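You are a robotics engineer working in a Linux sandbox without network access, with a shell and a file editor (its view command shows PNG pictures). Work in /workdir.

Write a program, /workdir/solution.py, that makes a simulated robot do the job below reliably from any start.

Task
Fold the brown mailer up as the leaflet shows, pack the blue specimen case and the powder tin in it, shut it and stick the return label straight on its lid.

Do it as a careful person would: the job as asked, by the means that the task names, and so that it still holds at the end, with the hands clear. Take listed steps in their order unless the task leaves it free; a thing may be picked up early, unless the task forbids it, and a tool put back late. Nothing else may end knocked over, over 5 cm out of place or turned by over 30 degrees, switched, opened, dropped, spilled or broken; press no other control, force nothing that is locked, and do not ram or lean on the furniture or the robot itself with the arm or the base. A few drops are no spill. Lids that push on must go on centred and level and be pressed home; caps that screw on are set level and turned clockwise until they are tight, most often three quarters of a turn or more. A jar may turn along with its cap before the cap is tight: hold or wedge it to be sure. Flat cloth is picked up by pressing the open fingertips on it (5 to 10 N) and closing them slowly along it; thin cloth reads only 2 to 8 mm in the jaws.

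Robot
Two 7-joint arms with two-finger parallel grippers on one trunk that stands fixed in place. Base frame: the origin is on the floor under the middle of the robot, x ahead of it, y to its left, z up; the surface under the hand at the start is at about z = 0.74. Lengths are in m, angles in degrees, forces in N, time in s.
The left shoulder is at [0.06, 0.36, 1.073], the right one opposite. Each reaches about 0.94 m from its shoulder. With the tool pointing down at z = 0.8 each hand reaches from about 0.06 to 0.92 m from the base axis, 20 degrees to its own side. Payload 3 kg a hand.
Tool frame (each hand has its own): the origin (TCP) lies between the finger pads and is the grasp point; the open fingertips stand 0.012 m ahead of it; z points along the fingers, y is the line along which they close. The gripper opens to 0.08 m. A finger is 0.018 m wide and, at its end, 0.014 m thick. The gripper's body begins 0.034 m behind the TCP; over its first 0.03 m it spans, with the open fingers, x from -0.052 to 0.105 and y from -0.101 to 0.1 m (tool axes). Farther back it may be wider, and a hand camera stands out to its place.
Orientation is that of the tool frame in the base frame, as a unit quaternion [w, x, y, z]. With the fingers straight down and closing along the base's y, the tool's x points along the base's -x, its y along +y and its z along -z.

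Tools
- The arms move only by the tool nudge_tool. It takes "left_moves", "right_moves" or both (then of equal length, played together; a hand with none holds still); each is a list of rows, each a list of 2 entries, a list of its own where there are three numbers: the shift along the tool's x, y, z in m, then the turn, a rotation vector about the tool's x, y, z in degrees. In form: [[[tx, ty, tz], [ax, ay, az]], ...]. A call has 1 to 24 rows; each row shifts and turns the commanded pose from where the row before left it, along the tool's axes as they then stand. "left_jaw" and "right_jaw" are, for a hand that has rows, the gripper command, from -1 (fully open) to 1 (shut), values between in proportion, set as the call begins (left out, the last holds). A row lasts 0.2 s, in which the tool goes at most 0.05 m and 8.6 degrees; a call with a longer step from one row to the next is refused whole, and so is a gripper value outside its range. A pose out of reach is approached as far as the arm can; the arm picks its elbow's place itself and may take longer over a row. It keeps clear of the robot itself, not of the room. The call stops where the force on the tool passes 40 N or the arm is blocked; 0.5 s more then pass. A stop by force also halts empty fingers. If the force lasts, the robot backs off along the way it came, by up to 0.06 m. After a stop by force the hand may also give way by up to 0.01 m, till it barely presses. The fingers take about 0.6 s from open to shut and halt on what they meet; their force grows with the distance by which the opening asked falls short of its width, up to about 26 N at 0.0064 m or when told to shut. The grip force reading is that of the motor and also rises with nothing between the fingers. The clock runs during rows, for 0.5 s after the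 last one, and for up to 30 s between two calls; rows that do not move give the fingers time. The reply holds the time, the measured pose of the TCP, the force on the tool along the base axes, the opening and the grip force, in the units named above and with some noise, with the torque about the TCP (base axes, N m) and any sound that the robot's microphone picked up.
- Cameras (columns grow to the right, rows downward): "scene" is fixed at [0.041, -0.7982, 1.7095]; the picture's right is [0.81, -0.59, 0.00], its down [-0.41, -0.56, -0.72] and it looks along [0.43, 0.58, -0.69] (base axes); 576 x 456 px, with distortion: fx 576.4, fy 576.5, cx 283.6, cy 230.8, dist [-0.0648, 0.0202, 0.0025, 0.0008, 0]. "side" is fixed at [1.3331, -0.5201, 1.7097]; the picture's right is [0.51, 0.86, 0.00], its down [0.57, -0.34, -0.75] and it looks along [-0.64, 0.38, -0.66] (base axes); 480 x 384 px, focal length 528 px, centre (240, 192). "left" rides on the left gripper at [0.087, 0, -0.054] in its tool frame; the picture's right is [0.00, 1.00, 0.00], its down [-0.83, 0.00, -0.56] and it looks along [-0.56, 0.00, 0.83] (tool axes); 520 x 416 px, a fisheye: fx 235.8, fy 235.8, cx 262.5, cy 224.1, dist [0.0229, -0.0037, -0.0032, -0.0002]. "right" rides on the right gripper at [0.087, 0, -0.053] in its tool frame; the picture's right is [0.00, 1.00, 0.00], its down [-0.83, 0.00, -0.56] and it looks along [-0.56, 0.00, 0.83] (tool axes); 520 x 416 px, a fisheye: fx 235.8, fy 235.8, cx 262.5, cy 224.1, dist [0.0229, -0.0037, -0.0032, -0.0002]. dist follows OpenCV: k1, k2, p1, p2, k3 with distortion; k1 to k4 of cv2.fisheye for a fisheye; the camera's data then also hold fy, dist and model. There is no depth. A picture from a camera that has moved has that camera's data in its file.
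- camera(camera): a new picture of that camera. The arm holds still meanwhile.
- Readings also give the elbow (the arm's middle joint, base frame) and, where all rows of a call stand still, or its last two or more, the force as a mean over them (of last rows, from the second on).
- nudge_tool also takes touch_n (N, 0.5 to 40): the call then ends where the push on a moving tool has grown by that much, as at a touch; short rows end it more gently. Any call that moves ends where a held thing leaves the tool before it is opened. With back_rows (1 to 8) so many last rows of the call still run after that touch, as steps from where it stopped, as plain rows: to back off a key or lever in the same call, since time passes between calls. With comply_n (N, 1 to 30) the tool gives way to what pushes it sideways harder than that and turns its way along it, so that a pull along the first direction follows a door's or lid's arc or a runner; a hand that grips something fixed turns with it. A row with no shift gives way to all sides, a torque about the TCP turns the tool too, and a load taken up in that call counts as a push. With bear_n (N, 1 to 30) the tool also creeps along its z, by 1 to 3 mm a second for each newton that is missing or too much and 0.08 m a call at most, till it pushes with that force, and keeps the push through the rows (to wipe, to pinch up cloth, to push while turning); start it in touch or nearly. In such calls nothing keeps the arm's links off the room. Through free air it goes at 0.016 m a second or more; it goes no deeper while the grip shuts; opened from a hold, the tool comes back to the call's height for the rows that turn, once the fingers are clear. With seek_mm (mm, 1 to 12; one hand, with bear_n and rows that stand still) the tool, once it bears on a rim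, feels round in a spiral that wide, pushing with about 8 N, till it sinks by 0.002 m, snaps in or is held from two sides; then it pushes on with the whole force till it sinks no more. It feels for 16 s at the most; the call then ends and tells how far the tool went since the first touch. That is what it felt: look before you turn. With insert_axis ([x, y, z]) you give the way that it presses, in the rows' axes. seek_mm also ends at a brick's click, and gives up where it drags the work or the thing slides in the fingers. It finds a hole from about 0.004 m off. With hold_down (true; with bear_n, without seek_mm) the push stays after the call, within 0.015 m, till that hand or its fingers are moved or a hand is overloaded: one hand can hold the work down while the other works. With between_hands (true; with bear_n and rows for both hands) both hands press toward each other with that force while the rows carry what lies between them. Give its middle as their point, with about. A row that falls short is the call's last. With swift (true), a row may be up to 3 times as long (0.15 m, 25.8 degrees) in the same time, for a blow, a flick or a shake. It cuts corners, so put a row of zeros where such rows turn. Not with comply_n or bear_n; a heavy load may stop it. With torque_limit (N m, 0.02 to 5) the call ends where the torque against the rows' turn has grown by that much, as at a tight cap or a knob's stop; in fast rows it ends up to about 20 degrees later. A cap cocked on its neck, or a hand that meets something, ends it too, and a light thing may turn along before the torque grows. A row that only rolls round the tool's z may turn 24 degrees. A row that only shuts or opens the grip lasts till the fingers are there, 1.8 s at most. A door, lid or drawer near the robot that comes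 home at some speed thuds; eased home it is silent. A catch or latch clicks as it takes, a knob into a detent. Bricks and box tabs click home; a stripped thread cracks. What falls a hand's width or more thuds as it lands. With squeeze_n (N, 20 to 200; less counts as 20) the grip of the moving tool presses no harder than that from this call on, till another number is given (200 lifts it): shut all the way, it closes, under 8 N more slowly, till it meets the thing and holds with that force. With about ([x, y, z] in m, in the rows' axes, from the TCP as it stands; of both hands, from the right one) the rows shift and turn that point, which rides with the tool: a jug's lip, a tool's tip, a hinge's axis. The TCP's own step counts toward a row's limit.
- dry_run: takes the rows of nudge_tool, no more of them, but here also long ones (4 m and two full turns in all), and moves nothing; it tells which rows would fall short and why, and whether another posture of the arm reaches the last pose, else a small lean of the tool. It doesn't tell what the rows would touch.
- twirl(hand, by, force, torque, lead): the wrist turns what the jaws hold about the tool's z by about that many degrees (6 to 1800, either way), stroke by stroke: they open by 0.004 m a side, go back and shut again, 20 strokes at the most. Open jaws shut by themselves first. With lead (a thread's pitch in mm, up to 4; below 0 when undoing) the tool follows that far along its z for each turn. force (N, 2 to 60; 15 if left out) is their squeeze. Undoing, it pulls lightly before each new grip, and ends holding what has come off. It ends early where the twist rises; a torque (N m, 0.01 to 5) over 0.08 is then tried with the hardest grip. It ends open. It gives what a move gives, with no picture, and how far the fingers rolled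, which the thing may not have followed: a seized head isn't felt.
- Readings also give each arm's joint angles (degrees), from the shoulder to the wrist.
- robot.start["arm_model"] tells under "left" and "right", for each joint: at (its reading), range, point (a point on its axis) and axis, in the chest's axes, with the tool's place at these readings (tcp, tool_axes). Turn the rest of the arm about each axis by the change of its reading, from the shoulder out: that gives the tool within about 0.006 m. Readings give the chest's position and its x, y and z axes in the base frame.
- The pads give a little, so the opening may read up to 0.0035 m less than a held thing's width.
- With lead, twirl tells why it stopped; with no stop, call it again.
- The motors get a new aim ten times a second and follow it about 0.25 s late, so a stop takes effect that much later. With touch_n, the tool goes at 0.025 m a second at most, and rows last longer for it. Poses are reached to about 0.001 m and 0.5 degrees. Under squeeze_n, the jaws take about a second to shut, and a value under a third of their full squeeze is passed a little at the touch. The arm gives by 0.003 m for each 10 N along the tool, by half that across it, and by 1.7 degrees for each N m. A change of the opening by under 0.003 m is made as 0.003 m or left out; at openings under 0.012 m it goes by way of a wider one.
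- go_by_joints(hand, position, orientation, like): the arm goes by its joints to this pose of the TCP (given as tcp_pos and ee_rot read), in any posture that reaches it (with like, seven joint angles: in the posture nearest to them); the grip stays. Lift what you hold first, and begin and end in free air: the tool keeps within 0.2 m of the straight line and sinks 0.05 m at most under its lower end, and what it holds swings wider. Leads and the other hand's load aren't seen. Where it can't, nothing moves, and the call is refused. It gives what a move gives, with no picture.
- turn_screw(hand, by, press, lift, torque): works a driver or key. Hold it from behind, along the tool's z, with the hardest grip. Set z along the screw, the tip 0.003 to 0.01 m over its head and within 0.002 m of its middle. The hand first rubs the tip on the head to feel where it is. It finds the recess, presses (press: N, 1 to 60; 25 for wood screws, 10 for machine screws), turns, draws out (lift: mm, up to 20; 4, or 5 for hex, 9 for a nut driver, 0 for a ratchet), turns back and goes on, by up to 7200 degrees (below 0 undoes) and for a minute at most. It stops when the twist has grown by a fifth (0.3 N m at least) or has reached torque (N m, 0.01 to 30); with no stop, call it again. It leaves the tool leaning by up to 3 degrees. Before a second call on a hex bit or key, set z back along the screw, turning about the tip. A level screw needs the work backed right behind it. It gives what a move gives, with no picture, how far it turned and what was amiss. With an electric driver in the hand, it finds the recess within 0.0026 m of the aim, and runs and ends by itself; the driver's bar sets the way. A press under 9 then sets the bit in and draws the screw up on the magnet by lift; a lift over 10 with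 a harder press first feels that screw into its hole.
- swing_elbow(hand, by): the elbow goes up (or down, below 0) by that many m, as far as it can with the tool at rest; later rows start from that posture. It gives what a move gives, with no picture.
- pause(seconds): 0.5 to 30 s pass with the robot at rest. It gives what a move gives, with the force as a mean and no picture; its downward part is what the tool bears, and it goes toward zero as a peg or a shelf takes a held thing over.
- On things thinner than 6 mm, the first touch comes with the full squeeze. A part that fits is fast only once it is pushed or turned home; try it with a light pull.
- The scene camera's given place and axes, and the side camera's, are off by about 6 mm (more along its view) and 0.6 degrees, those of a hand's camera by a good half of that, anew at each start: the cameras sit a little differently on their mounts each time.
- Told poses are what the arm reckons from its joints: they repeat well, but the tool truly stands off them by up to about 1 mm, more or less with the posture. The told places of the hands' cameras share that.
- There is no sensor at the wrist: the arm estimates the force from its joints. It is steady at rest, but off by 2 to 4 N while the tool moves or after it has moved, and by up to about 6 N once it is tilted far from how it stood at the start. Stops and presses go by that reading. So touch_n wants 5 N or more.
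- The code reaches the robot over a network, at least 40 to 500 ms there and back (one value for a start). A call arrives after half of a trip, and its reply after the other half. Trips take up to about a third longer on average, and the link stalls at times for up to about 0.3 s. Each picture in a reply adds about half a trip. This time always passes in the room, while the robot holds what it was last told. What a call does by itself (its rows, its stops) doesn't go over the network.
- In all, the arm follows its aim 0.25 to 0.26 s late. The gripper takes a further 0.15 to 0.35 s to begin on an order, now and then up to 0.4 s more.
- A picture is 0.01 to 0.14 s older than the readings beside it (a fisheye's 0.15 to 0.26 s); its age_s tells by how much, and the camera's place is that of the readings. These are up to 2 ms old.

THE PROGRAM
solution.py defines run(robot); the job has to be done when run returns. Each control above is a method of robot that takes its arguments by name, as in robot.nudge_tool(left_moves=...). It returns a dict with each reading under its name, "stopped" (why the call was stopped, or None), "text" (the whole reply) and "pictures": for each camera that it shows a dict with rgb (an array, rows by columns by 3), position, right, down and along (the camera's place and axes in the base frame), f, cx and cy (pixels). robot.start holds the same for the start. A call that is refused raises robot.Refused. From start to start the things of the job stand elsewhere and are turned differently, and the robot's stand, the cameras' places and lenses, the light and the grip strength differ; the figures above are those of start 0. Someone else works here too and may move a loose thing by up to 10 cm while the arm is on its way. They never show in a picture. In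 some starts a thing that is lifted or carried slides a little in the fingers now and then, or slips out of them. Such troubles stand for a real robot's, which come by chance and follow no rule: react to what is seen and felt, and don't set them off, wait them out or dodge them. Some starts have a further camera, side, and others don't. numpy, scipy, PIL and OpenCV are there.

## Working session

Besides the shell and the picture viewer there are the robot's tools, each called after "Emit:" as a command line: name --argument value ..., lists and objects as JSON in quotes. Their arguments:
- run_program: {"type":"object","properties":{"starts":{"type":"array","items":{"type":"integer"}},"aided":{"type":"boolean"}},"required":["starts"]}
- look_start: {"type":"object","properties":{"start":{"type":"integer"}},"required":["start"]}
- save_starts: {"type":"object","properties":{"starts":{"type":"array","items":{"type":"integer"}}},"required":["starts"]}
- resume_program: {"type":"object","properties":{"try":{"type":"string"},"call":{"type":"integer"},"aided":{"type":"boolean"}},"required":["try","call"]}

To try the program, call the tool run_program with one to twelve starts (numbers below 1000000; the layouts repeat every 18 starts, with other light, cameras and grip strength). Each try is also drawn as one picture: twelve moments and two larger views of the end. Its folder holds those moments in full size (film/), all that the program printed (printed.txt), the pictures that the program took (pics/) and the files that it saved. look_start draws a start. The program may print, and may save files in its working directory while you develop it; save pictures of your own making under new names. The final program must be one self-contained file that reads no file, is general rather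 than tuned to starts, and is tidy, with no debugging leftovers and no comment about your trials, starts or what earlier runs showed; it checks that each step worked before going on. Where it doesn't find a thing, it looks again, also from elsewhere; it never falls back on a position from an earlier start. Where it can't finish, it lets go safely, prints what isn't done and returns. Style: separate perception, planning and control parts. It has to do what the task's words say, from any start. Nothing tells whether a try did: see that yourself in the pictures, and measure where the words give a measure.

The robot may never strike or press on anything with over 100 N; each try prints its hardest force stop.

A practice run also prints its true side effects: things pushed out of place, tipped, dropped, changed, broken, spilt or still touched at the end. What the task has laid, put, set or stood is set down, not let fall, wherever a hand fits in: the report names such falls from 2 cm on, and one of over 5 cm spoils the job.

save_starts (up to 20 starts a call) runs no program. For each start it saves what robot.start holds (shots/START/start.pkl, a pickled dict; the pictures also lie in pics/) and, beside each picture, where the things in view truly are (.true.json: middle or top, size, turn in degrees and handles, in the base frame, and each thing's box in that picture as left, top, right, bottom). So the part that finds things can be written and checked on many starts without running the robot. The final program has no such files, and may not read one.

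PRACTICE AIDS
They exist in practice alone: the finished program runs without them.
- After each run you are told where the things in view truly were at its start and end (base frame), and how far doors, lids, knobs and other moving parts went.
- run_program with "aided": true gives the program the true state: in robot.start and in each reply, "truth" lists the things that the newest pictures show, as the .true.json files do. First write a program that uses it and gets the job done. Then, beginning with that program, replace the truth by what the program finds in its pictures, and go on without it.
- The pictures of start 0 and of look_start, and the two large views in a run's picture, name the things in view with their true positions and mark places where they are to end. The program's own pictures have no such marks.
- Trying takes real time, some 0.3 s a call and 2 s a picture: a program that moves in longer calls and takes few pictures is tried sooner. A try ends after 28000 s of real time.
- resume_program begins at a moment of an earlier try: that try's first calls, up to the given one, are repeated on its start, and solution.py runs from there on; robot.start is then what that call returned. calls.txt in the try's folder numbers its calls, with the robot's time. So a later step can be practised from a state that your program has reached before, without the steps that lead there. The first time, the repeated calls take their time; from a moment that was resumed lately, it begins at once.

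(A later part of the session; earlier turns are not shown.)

```bash
cd /workdir; cat dev/aid.py; echo ------; cat dev/exp.py | head -50; echo ------; cat dev/lt.py; echo -----; cat dev/ks.py; cat lt.sh lg.sh
```

```text
import pickle as _pk, time as _time, builtins as _b
_LOCAL=[False]
def print(*a):
    if _LOCAL[0]: _b.print(*a)
    else:
        with open('log.txt','a') as f: _b.print(*a,file=f)
def _names(T):
    return {t['name'].replace('brown mailer ','').replace('lid wing','wing').replace('tuck flap','flap'):t for t in T}
def _tstate(T):
    T=_names(T); S={k:t['now'] for k,t in T.items() if 'now' in t}
    m=T.get('brown mailer'); l=T.get('left outer wall'); r=T.get('right outer wall')
    if m: S.update(x=m['centre'][0]*1e3,y=m['centre'][1]*1e3,yaw=m['yaw']+90,tilt=m['tilt'])
    if l and r:
        d=np.array(l['pivot'])-r['pivot']; c=(np.array(l['pivot'])+r['pivot'])*500; S.update(yaw=np.degrees(np.arctan2(-d[0],d[1])),x=(c[0]*2+S.get('x',c[0]))/3,y=(c[1]*2+S.get('y',c[1]))/3)
    return S,T
_short=lambda k:''.join(w[0] for w in k.split())
def _mark(self,tag,**kw):
    r=self.rig.robot
    if type(r).__name__=='Sim':
        r.report(tag)
        for k in VIEWS: r.shot(tag,**{**k,**kw})
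    else:
        L=self.rig.last; S,T=_tstate(L.get('truth',[]))
        print('%-8s t%.0f c%d'%(tag,L['clock'],_N[0]),'%.0f %.0f %.1f'%tuple(S.get(k,0) for k in ('x','y','yaw')),'tilt',S.get('tilt'),' '.join('%s=%.0f'%(_short(k),a) for k,a in S.items() if k in PANELS and abs(a)>2.5),'F',*[np.round(h.force).astype(int) for h in (self.left,self.right)],'w %.1f %.1f'%(self.left.width,self.right.width),'z %.1f %.1f'%tuple(ROOM.local(h.tip)[2] for h in (self.left,self.right)),*['%s %s %s %s'%(k[-5:],np.round(self.box.local(T[k]['centre'])),T[k]['yaw'],T[k]['tilt']) for k in ('return label','blue specimen case','powder tin') if k in T and abs(self.box.local(T[k]['centre'])[1])<130])
        if tag in JT: print('    J',*[np.round(L[h+'_joint angles']).astype(int) for h in ('left','right')])
JT=('grip','hold','trouble')
_K=[0]; _N=[0]
def _seen(self,tag,views,guess,q):
    S,T=_tstate(self.rig.last.get('truth',[])); _K[0]+=1
    if type(self.rig.robot).__name__!='Sim':
        _pk.dump(dict(tag=tag,views=[(v.picture,v.pose,v.side,v.mount.copy()) for v in views],guess=guess,state=dict(self.state),truth=S,things=T,site=self.site and (self.site.x,self.site.y)),open('look%02d.pkl'%_K[0],'wb'))
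    if guess is not None:
        print(' SEEN %d %s q=%.2f'%(_K[0],tag,q),'err %.1f %.1f %.1f'%tuple(self.state[k]-S.get(k,self.state[k]) for k in ('x','y','yaw')),' '.join('%s=%.0f/%.0f'%(_short(k),a,S.get(k,-99)) for k,a in self.state.items() if k in PANELS))
        if tag=='survey': print('  mounts',[np.round(h.mount,1).tolist() for h in (self.left,self.right)])
    elif tag in self.things and self.things[tag]:
        t=[t for k,t in T.items() if k.endswith(tag)]; f=self.things[tag]
        if t: print(' SEEN %d %s err %.1f %.1f yaw %.0f/%.0f'%(_K[0],tag,f.x-t[0]['centre'][0]*1e3,f.y-t[0]['centre'][1]*1e3,f.yaw,t[0]['yaw']))
VIEWS=[]
Job.mark=_mark; Job.seen=_seen
_vi=View.__init__
def _vi2(self,picture,pose,*a): _vi(self,picture,pose,*a); self.pose=pose
View.__init__=_vi2
_call=Rig.call
def _call2(self,tool,**k):
    _N[0]+=1; q0=[self.last.get(h+'_joint angles') for h in ('left','right')]; r=_call(self,tool,**k)
    if not _LOCAL[0] and tool!='camera':
        with open('moves.pkl','ab') as f: _pk.dump(dict(n=_N[0],tool=tool,k=k,q0=q0,r={a:b for a,b in r.items() if a not in ('pictures','truth')}),f)
    for l in r['text'].split('\n'):
        if l.strip() and not l.startswith(('left_','right_','left joints','right joints','taken','clock','chest','stopped','picture','Picture')): print('   *',tool[:5],l[:170])
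    if r['stopped'] and 'as much as' not in r['stopped']: print('   STOP',r['stopped'][:170])
    return r
Rig.call=_call2
ALL="survey;take_front_wall;back_wall;front_wall;hold_front(-1);ears(1);tuck(1);let_go(-1);hold_front(1);ears(-1);tuck(-1);locate(-1);lift_side(-1,8);let_go(1);hold_front(-1,0,35,50,2);brace;let_go(-1);roll_side(-1);unbrace;hold_front(-1,35,60,53,2);lift_side(1,0);roll_side(1);let_go(-1);pack('case',29);pack('tin',-29);locate(1);hold_side(1);wing(-1);leave(1);flap;wing(1);leave(1);locate(1);hold_side(1);leave(-1);shut;leave(1);locate(1);park(1);take_label;stick_label;rub_label".split(';')
def _steps(txt):
    out=[]
    for s in txt.split(';'):
        if re.fullmatch(r'\d*:\d*',s): a,b=s.split(':'); out+=list(enumerate(ALL))[int(a or 0):int(b or 99)]
        else: out.append((-1,s))
    return out
def _dump(j):
    f=lambda a:a and (round(a.x,1),round(a.y,1),round(float(a.yaw),1))
    return repr(dict(state={k:round(float(v),1) for k,v in j.state.items()},things={k:f(v) for k,v in j.things.items()},site=f(j.site),edge=f(getattr(j,"edge",None)),mounts=[np.round(h.mount,2).tolist() for h in (j.left,j.right)],loaded=[h.loaded for h in (j.left,j.right)],n=_N[0])).replace('np.float64','').replace('np.int64','')
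def _undump(j,D):
    j.state=D['state']; j.things={k:Frame(*v) for k,v in D['things'].items()}; j.site=Frame(*D['site']); j.edge=Frame(*D['edge']); _N[0]=D['n']
    for h,m,l in zip((j.left,j.right),D['mounts'],D['loaded']): h.mount[:]=m; h.loaded=l
------

------
"""local test: python3 dev/lt.py LAYOUT FROM|- 'a:b;step' [views] [k=v ...]   (state saved under each step's index)"""
import sys,time,traceback,pickle; sys.path.insert(0,'dev')
from sim import Sim
from c2 import truth
for n in ('p_geo','p_see','p_ctl','p_job','aid','exp'): exec(compile(open('dev/%s.py'%n).read(),n,'exec'))
_LOCAL[0]=True; n=int(sys.argv[1]); T=truth(n); E=[370,420,370,370,420,370,420,420,370,420,370,470,370,370,370,370,370,370][n]; m=T['brown mailer']; L=T['return label']; a=L['yaw']+90; c=T['blue specimen case']
kw=dict(x=m['centre'][0],y=m['centre'][1],yaw=m['yaw']+90,edge=(E-3)/1e3,feeder=(L['centre'][0]+.043*cos(a),L['centre'][1]+.043*sin(a),a),case=(*c['centre'][:2],c['yaw']),tin=T['powder tin']['centre'][:2]); kw.update({a.split('=')[0]:eval(a.split('=')[1]) for a in sys.argv[5:]})
r=Sim(**kw); tag='L%d'%n+''.join(sys.argv[5:])
if len(sys.argv)>4: VIEWS[:]=[dict(az=v[0],el=v[1],size=v[2] if len(v)>2 else .5) for v in eval(sys.argv[4])]
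if sys.argv[2]!='-': b,D=pickle.load(open('st/'+tag+'_'+sys.argv[2],'rb')); r.restore(b)
j=Job(r)
if sys.argv[2]!='-':
    _undump(j,eval(D))
    for h in r.h: H=j.rig.hand[1 if h=='left' else -1]; H.aim=(r.h[h]['p'].copy(),r.h[h]['R'].copy())
try:
    for i,s in _steps(sys.argv[3]):
        print('==',i,s); r.step=i; eval('j.'+s+('' if '(' in s else '()')); pickle.dump((r.state(),_dump(j)),open('st/%s_%d'%(tag,i),'wb'))
except Trouble as e: print('TROUBLE',e); j.mark('trouble')
if r.frames: r.film()
pickle.dump((r.traj,(j.site.x,j.site.y)),open('st/traj_'+tag,'wb'))
-----
"""kinematic-only stand-in: min-norm IK, clearances.  python3 dev/ks.py 'layouts' 'steps' [-v]"""
import os,sys,time,copy; sys.path.insert(0,'/workdir/dev')
from sph import *
import sph,k4
from c2 import truth
def boxdist(F,lo,hi,Sp):
    L=F.local(Sp[:,:3]); d=np.maximum(np.maximum(np.array(lo)-L,L-np.array(hi)),0); return np.linalg.norm(d,axis=1)-Sp[:,3]*1e3
TR=False
class Kin:
    def show(s,h): return '%s @%s sw%.0f gap%.0f'%(np.round(s.q[h]).astype(int),np.round(s.job.box.local(s.P[h][0])).astype(int) if s.job.state else '',swivel(h,s.q[h]),gap(s.q['left'],s.q['right'],s.w['left']/2,s.w['right']/2)[0])
    Refused=Exception
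    def __init__(s,obs=[]):
        s.q={h:ARM[h].at.copy() for h in ARM}; s.P={h:fk(ARM[h],s.q[h])[:2] for h in ARM}; s.w={h:.08 for h in ARM}; s.obs=obs; s.t=0; s.rec={}; s.job=None; s.last=None
        s.start=dict(S,**s.reply(None)); s.start['pictures']=S['pictures']
    def note(s,k,v,info=''):
        if k not in s.rec or v<s.rec[k][0]: s.rec[k]=(v,info)
    def watch(s,h,fly=False):
        q=s.q[h]; c=h[0].upper()
        g,nm=gap(s.q['left'],s.q['right'],s.w['left']/2,s.w['right']/2); s.note('gap',g,nm+('*' if fly else ''))
        m=np.minimum(q-ARM[h].rg[:,0],ARM[h].rg[:,1]-q); s.note(c+'lim',m.min(),'j%d=%.0f'%(m.argmin()+1,q[m.argmin()]))
        p,R,P,A=fk(ARM[h],q); J=jac(p,P,A); J[:3]/=.4; s.note(c+'sv',np.linalg.svd(J,compute_uv=False)[-1]*100,'j6=%.0f'%q[5])
        Sp,nm=spheres(h,q,s.w[h]/2); nm=np.array(nm); arm=np.isin(nm,('upper','elbow','fore','bulge','wrist','l6'))
        k=np.ones(len(nm),bool) if fly else arm
        for name,F,lo,hi in s.obs:
            d=boxdist(F,lo,hi,Sp[k]); s.note(c+name,d.min(),nm[k][d.argmin()]+('*' if fly else ''))
        if s.job and s.job.state:
            C=mailer_corners(s.job.state); V=np.vstack([np.linspace(c_[::2],np.roll(c_[::2],1,0),5).reshape(-1,3) for c_ in C])
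            d=(np.linalg.norm(Sp[k,None,:3]-V,axis=2).min(1)-Sp[k,3])*1e3; s.note(c+'box',d.min(),nm[k][d.argmin()]+('*' if fly else ''))
    def nudge_tool(s,left_moves=None,right_moves=None,left_jaw=None,right_jaw=None,touch_n=None,bear_n=None,insert_axis=None,**kw):
        stop=None
        for h,rows,j in (('left',left_moves,left_jaw),('right',right_moves,right_jaw)):
            if not rows: continue
            if j is not None: s.w[h]=max(.04*(1-j),.003)
            p,R=s.P[h]; gone=0
            for i,(t,r) in enumerate(rows):
                s.t+=.2
                if not np.any(t) and not np.any(r): continue
                p=p+R@t; R=R@Rot.from_rotvec(r,degrees=True).as_matrix(); q0=s.q[h]; s.q[h],e=step_ik(h,q0,p,R); s.note(h[0].upper()+'err',-e); gone+=np.linalg.norm(t)
                s.note(h[0].upper()+'jump',-abs(s.q[h]-q0).max())
                if s.last is None or abs(s.last-np.r_[s.q['left'],s.q['right']]).max()>1.5 or i==len(rows)-1: s.watch(h); s.last=np.r_[s.q['left'],s.q['right']]
                if touch_n and gone>.007: stop='by as much as was asked'; break
            if bear_n and insert_axis is None and not np.any(rows) and p[2]<.785: p=p+R[:,2]*.005; s.q[h],e=step_ik(h,s.q[h],p,R)
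            s.P[h]=p,R
            if TR: print('     ',h[0],len(rows),s.show(h))
        s.t+=.7; return s.reply(stop)
    def go_by_joints(s,hand,position,orientation,like):
        h=hand; w,x,y,z=orientation; p,R=np.array(position),Rot.from_quat([x,y,z,w]).as_matrix(); q1,e=step_ik(h,np.array(like),p,R,8); q0=s.q[h]; s.note(h[0].upper()+'err',-e)
        z0=min(s.P[h][0][2],p[2])
        for t in np.linspace(0,1,int(abs(q1-q0).max()/8)+2):
            s.q[h]=q0+t*(q1-q0); s.watch(h,True); s.note(h[0].upper()+'sink',(fk(ARM[h],s.q[h])[0][2]-z0)*1e3)
        s.P[h]=p,R; TR and print('   fly',h[0],s.show(h)); s.t+=1.3+abs(q1-q0).max()/70; return s.reply(None)
    def pause(s,seconds): s.t+=seconds; return s.reply(None)
    def reply(s,stop):
        r=dict(stopped=stop,text='heard: click',clock=s.t,pictures={})
        for h in ARM:
            p,R,_,_=fk(ARM[h],s.q[h]); x,y,z,w=Rot.from_matrix(R).as_quat(); r.update({h+'_tcp_pos':p.tolist(),h+'_ee_rot':[w,x,y,z],h+'_ft_force':[0,0,0],h+'_gripper_width':s.w[h],h+'_joint angles':s.q[h].tolist()})
        return r
    LIM=dict(gap=28,lim=8,sv=6,err=-1.5,jump=-22,sink=-35,box=25,table=30,leaflet=30,feeder=25,stand=25)
    def flush(s,all=False):
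        o=' '.join('%s=%.0f(%s)'%(k,v,i) if i else '%s=%.0f'%(k,v) for k,(v,i) in s.rec.items() if v<s.LIM[k.lstrip('LR')] or (all and k.lstrip('LR') in all)); s.rec={}; return o
for n in ('p_geo','p_see','p_ctl','p_job'): exec(compile(open('/workdir/dev/%s.py'%n).read(),n,'exec'))
exec(re.search(r'^ALL=.*?return out\n',open('/workdir/dev/aid.py').read(),re.S|re.M)[0])
class V: 
    def __init__(s,p=None,pose=None,side=0,m=None): s.side=side
View=V
Hand.view=lambda s:V(side=s.side)
Job.mark=Job.seen=lambda *a,**k:None
find_mailer=lambda views,guess:(dict(guess),1)
def setup(n):
    global search_blank,fit_mailer,find_table_edge,find_thing
    box,case,tin,label,site=k4.layout(n); case=Frame(case.x,case.y,case.yaw-90); G=dict(x=box.x,y=box.y,yaw=box.yaw); e=k4.EDGE[n]
    search_blank=lambda v:dict(G); fit_mailer=lambda *a,**k:(dict(G),{},1); find_table_edge=lambda v:Frame(e,0)
    find_thing=lambda v,name,*a:dict(case=case,tin=Frame(tin.x,tin.y),label=Frame(label.x,label.y,label.yaw))[name]
    L=truth(n).get('leaflet') or [t for k,t in truth(n).items() if 'leaflet' in k][0] if any('leaflet' in k for k in truth(n)) else None
    obs=[('table',Frame(e,0),(0,-900,-40),(900,900,0)),('stand',Frame(0,0),(-300,-600,-100),(170,600,0)),('feeder',Frame(label.x,label.y,label.yaw),(-40,-60,0),(102,60,76)),
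         ('leaflet',Frame(e+445,box.y,slope=25),(0,-260,0),(10,260,300))]
    r=Kin(obs); j=Job(r); r.job=j; return r,j
def run(j,r,steps,all=False,show=True):
    out=[]
    for i,s in _steps(steps):
        global TR; TR=i in TRACE
        try: eval('j.'+s+('' if '(' in s else '()')); o=r.flush(all)
        except Trouble as e: out.append('%d %s: '%(i,s)+r.flush(all)+' TROUBLE '+str(e)); break
        if o: out.append('%d %s: %s'%(i,s,o))
    return out
TRACE=eval(os.environ.get('TR','[]'))
if __name__=='__main__':
    for n in eval(sys.argv[1]):
        r,j=setup(n); o=run(j,r,sys.argv[2],sys.argv[3].split(',') if len(sys.argv)>3 else False); print('L%d site %d %d t=%.0f'%(n,j.site.x,j.site.y,r.t)); print('\n'.join('   '+x for x in o))
#!/bin/bash
cd /workdir; python3 dev/lt.py "$@" 2>&1 | cut -c1-210
#!/bin/bash
# lg.sh RUN START FROMSTEP TOSTEP
awk -v a=$3 -v b=$4 '/^== /{on=($2>=a && $2<=b)} on' /workdir/runs/$1_start$2/log.txt | grep -v "stops so far\|mounts\|^$" | sed -e 's/tilt //' -e 's/ (the readings are.*//' -e 's/  */ /g' -e 's/hand out of reach, approached as far as the arm can//' | cut -c1-${5:-170}
```

```bash
cd /workdir; diff dev_old9/p_ctl.py dev/p_ctl.py | grep '^<'
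```

```text
<         self.aim = None
<         self.loaded = self.carrying = False
<         """Where the next rows begin: under load the commanded pose is not the measured one."""
<             stop = self.rig.call('nudge_tool', **{f'{self.name}_moves': rows[first:first + 24]}, **options)['stopped']
<             if stop and 'left the tool' in stop and not self.carrying:
<     def move(self, *way, speed=230, opening=None, unload=False, **options):
<         if opening is not None:
<             options[f'{self.name}_jaw'] = 1 - opening / 40
<         self.rig.call('go_by_joints', hand=self.name, position=pose[0].tolist(), orientation=[w, x, y, z],
<                       like=self.arm.posture(pose, twist).tolist())
< 
<     def slide(self, *way):
<         """Moves on while it presses; a stop by force only ends the move early."""
<             self.move(*way, speed=50, bear_n=20)
<             self.aim = None
<         self.rig.call('nudge_tool', **{f'{self.name}_moves': STILL * 3, f'{self.name}_jaw': 1 - opening / 40}, **options)
<     def grip(self, **options):
<         self.jaws(0, **options)
<         self.loaded = True
< 
<     def bear(self, force, rows=10, **options):
<         """Creeps on till it pushes with that force."""
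<         self.aim = None
<         self.rig.call('nudge_tool', **{f'{self.name}_moves': STILL * rows}, bear_n=force, **options)
< 
<     def ease(self):
<         """Draws back till the push is gone, so that the commanded pose is the measured one again."""
<         give = max(0, -self.force @ self.pose[1][:, 2]) * 0.0003
<         self.rig.call('nudge_tool', **{f'{self.name}_moves': [[[0, 0, -give / 2], [0, 0, 0]]] * 2})
<         self.aim, self.loaded = None, False
<         self.move(self.shifted((0, 0, -max(force - 4, 0) / 3.4)), speed=20)
<         self.hand = {side: Hand(self, side) for side in (LEFT, RIGHT)}
<         reply = getattr(self.robot, tool)(**arguments)
```

```bash
cd /workdir; grep -h "^holding\|^grip\|^pinched\|^picked\|^in \|^pinch \|^palm\|^90 \|^placed" runs/049_start{2,5,9}/log.txt | sed -e 's/ t[0-9]* c[0-9]*.* F / F /' | cut -c1-90 | awk '{k=$1; a[k]=a[k] " | " $0} END{for(k in a) print k, a[k]}' | sed -e 's/\[[^]]*\]//g' -e 's/  */ /g' | cut -c1-700; cat dev/lb.py; head -12 dev/k4.py; grep -n "p_job\|p_geo" dev/*.py | grep -v "^dev/k[1-9]\b" | cut -c1-140
```

```text
picked | picked F w 47.5 40.0 z 8.2 179.7 | picked F w 48.8 40.0 z 9.5 179.7 case -1.0 0 | picked F w 47.6 39.8 z 9.5 179.2 | picked F w 49.0 39.8 z 9.0 179.2 case 1.0 0 | picked F w 47.5 40.0 z 9.1 178.9 | picked F w 49.0 40.0 z 8.4 179.0 case 0.0 0
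90 | 90 F w 49.9 43.6 z 75.0 63.3 case -4.0 0 r tin | 90 F w 50.1 43.7 z 74.6 62.8 case -1.0 0 r tin | 90 F w 49.7 43.6 z 74.9 64.5 case -3.0 0 r tin 
pinched | pinched F w 49.7 6.7 z 75.0 120.7 case -1.0 0 r tin w 5.9 6.7 z 120.1 120.8 case -1.0 0 r tin | pinched F w 49.6 6.7 z 74.5 120.2 case 1.0 0 r tin w 6.4 6.7 z 120.5 119.9 case 1.0 0 r tin w 49.7 6.5 z 74.7 120.5 case 0.0 0 r tin w 6.5 6.5 z 120.6 120.5 case 0.0 0 r tin [
placed | placed F w 79.9 2.9 z 107.7 20.7 | placed F w 80.1 2.8 z 107.3 20.6 | placed F w 79.9 2.9 z 106.9 20.4
palm | palm F w 43.9 14.6 z 70.5 19.5 | palm F w 14.6 2.9 z 19.6 42.0 | palm F w 44.8 18.8 z 71.1 20.8 | palm F w 44.8 14.3 z 70.4 19.6 | palm F w 14.6 2.8 z 19.2 42.9 | palm F w 43.9 13.7 z 70.3 19.7 | palm F w 14.4 2.9 z 19.7 41.6
in | in F w 47.5 40.0 z 22.1 179.6 case -1.0 0 | in F w 48.8 40.0 z 22.0 179.7 case -1.0 0 r tin | in F w 47.6 39.8 z 21.8 179.2 case 1.0 0 | in F w 49.0 39.8 z 21.6 179.3 case 1.0 0 r tin | in F w 47.5 40.0 z 21.6 179.1 case 0.0 0 | in F w 49.0 40.0 z 21.8 179.1 case 0.0 0 r tin 
pinch | pinch F w 44.3 9.4 z 70.5 27.5 | pinch F w 9.4 2.9 z 26.6 42.2 | pinch F w 43.7 9.5 z 70.1 25.2 | pinch F w 44.8 9.2 z 71.0 25.1 | pinch F w 9.8 2.8 z 27.2 43.2 | pinch F w 44.3 9.4 z 70.3 26.6 | pinch F w 9.4 2.9 z 26.3 41.9
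holding | holding F w 59.9 2.9 z 180.4 43.8 | holding F w 2.9 40.0 z 43.2 180.6 | holding F w 40.0 2.9 z 179.1 36.2 | holding F w 44.8 2.9 z 179.4 42.5 | holding F w 59.9 2.8 z 179.9 44.6 | holding F w 2.8 39.8 z 43.6 180.6 | holding F w 39.8 2.8 z 179.6 36.6 | holding F w 44.8 2.8 z 179.5 43.0 | holding F w 60.1 2.9 z 180.0 42.8 | holding F w 2.9 40.0 z 43.1 179.7 | holding F w 40.0 2.9 z 180.0 37.3 | holding F w 45.0 2.9 z 181.0 41.9
grip | grip F w 79.9 2.9 z 3.0 20.9 | grip F w 79.9 0.2 z 180.0 81.0 case -4.0 0 r tin w 80.1 3.1 z 2.9 21.5 | grip F w 80.1 0.3 z 179.7 80.8 case -1.0 0 r tin | grip F w 79.9 2.9 z 3.4 21.2 | grip F w 79.6 0.0 z 179.1 83.4 case -3.0 0 r tin 
import sys,glob,pickle; sys.path.insert(0,'dev')
for n in ('p_geo','p_see'): exec(compile(open('dev/%s.py'%n).read(),n,'exec'))
def looks(pat):
    for f in sorted(glob.glob(pat)):
        L=pickle.load(open(f,'rb')); L['f']=f[5:-4].replace('_start','/').replace('/look',':'); yield L
def vs(L): return [View(*v) for v in L['views']]
import sys; sys.path.insert(0,'dev')
from c2 import truth
for n in ('p_geo','p_see','p_ctl','p_job'): exec(compile(open('dev/%s.py'%n).read(),n,'exec'))
EDGE=[370,420,370,370,420,370,420,420,370,420,370,470,370,370,370,370,370,370]
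def layout(n):
    T=truth(n); F=lambda k:Frame(T[k]['centre'][0]*1e3,T[k]['centre'][1]*1e3,T[k]['yaw']+90)
    box,case,tin,label=F('brown mailer'),F('blue specimen case'),F('powder tin'),F('return label')
    return box,case,tin,label,choose_site(Frame(EDGE[n],0),case,tin,label)
def dense(P):
    P=np.array(P,float); return np.vstack([np.linspace(a,b,20) for a,b in zip(P,np.roll(P,-1,0))])
def clear(f,obs):
    C=[(c[::2,:2]*1e3).astype(np.float32) for c in mailer_corners(dict(x=f.x,y=f.y,yaw=f.yaw))]
dev/k11.py:3:for n in ('p_geo','p_see','p_ctl','p_job'): exec(compile(open('dev/%s.py'%n).read(),n,'exec'))
dev/k12.py:3:for n in ('p_geo','p_see','p_ctl','p_job'): exec(compile(open('dev/%s.py'%n).read(),n,'exec'))
dev/ks.py:61:for n in ('p_geo','p_see','p_ctl','p_job'): exec(compile(open('/workdir/dev/%s.py'%n).read(),n,'exec'))
dev/lb.py:2:for n in ('p_geo','p_see'): exec(compile(open('dev/%s.py'%n).read(),n,'exec'))
dev/lt.py:5:for n in ('p_geo','p_see','p_ctl','p_job','aid','exp'): exec(compile(open('dev/%s.py'%n).read(),n,'exec'))
dev/pv.py:2:for n in ('p_geo','p_see'): exec(compile(open('/workdir/dev/%s.py'%n).read(),n,'exec'))
```

```bash
cd /workdir; grep -h "SEEN" runs/049_start5/log.txt | cut -c1-220
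```

```text
 SEEN 1 survey q=0.90 err 0.1 -0.5 0.2 
 SEEN 2 locate q=0.92 err -0.3 -0.2 0.2 
 SEEN 3 locate q=0.96 err -0.3 0.1 -0.1 
 SEEN 4 locate q=0.92 err -1.2 0.6 -0.3 fw=34/32
 SEEN 5 locate q=0.91 err -0.4 0.5 -0.3 fw=32/32 bw=64/66 l=-1/-99
 SEEN 6 locate q=0.97 err 1.1 -1.1 -0.1 fw=71/-99 bw=67/-99 l=-2/0
 SEEN 7 locate q=0.92 err 0.6 0.3 -0.1 fw=72/-99 bw=64/-99 l=-3/0 lfe=86/85 lbe=87/84
 SEEN 8 locate q=0.80 err 0.5 -0.5 -0.0 fw=88/90 bw=62/60 l=-3/-99 lfe=87/85 lbe=88/84 rfe=86/83 rbe=87/88
 SEEN 9 locate q=0.93 err 0.3 -1.4 -0.1 fw=72/-99 bw=63/-99 l=-2/0 lfe=88/-99 lbe=89/84 rfe=85/83 rbe=85/88 row=44/44 rwt=1/1 riw=3/1
 SEEN 10 locate q=0.72 err 0.6 0.3 -0.1 fw=83/88 bw=64/63 l=-2/-0 lfe=88/85 lbe=88/84 rfe=86/83 rbe=91/87 row=37/43 rwt=-1/1 riw=2/1
 SEEN 11 locate q=0.90 err 0.9 -0.6 0.4 fw=88/-99 bw=90/-99 l=-2/-0 lfe=89/-99 lbe=88/-99 rfe=86/89 rbe=91/89 row=88/90 rwt=90/89 riw=90/90
 SEEN 12 locate q=0.91 err 1.3 1.4 0.2 fw=88/-99 bw=92/-99 l=-4/-0 lfe=89/89 lbe=88/89 rfe=86/-99 rbe=91/-99 row=88/-99 rwt=91/90 riw=90/-99 low=91/90 lwt=90/94 liw=90/86
 SEEN 13 case err 0.5 1.6 yaw -57/-57
 SEEN 14 locate q=0.91 err 0.8 1.3 0.9 fw=89/-99 bw=91/-99 l=-4/-0 lfe=89/89 lbe=88/89 rfe=86/-99 rbe=91/-99 row=88/-99 rwt=91/90 riw=90/-99 low=91/90 lwt=90/94 liw=90/86
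 SEEN 15 tin err 1.3 -0.7 yaw 0/-111
 SEEN 16 locate q=0.89 err -0.1 1.1 0.9 fw=89/-99 bw=91/-99 l=-3/-0 lfe=89/89 lbe=88/89 rfe=86/-99 rbe=91/-99 row=88/-99 rwt=92/90 riw=90/-99 low=93/90 lwt=90/94 liw=90/86
 SEEN 17 locate q=0.91 err -0.0 0.6 -0.8 fw=90/90 bw=91/90 l=-2/-0 lfe=89/-99 lbe=88/-99 rfe=86/89 rbe=91/89 row=89/90 rwt=92/90 riw=90/90 low=93/-99 lwt=90/-99 liw=90/-99 rw=100/172 f=69/70 lw=100/99
 SEEN 18 locate q=1.00 err 0.4 1.5 0.2 fw=89/-99 bw=91/-99 l=91/92 lfe=89/89 lbe=88/90 rfe=86/-99 rbe=91/90 row=88/90 rwt=92/89 riw=90/-99 low=91/90 lwt=90/94 liw=90/86 rw=100/-99 f=88/-99 lw=100/98
 SEEN 19 label err 1.3 0.3 yaw -4/-94
 SEEN 20 locate q=1.00 err 0.6 1.8 -0.2 fw=90/89 bw=91/91 l=91/92 lfe=89/89 lbe=88/90 rfe=86/-99 rbe=91/-99 row=86/-99 rwt=93/-99 riw=90/-99 low=91/90 lwt=90/94 liw=90/86 rw=100/-99 f=88/88 lw=100/98
 SEEN 23 locate q=0.97 err 0.5 -1.1 0.3 fw=89/-99 bw=91/-99 l=91/92 lfe=89/-99 lbe=88/90 rfe=86/89 rbe=91/90 row=87/90 rwt=93/89 riw=90/90 low=90/90 lwt=91/94 liw=90/86 rw=100/103 f=88/-99 lw=100/-99
```

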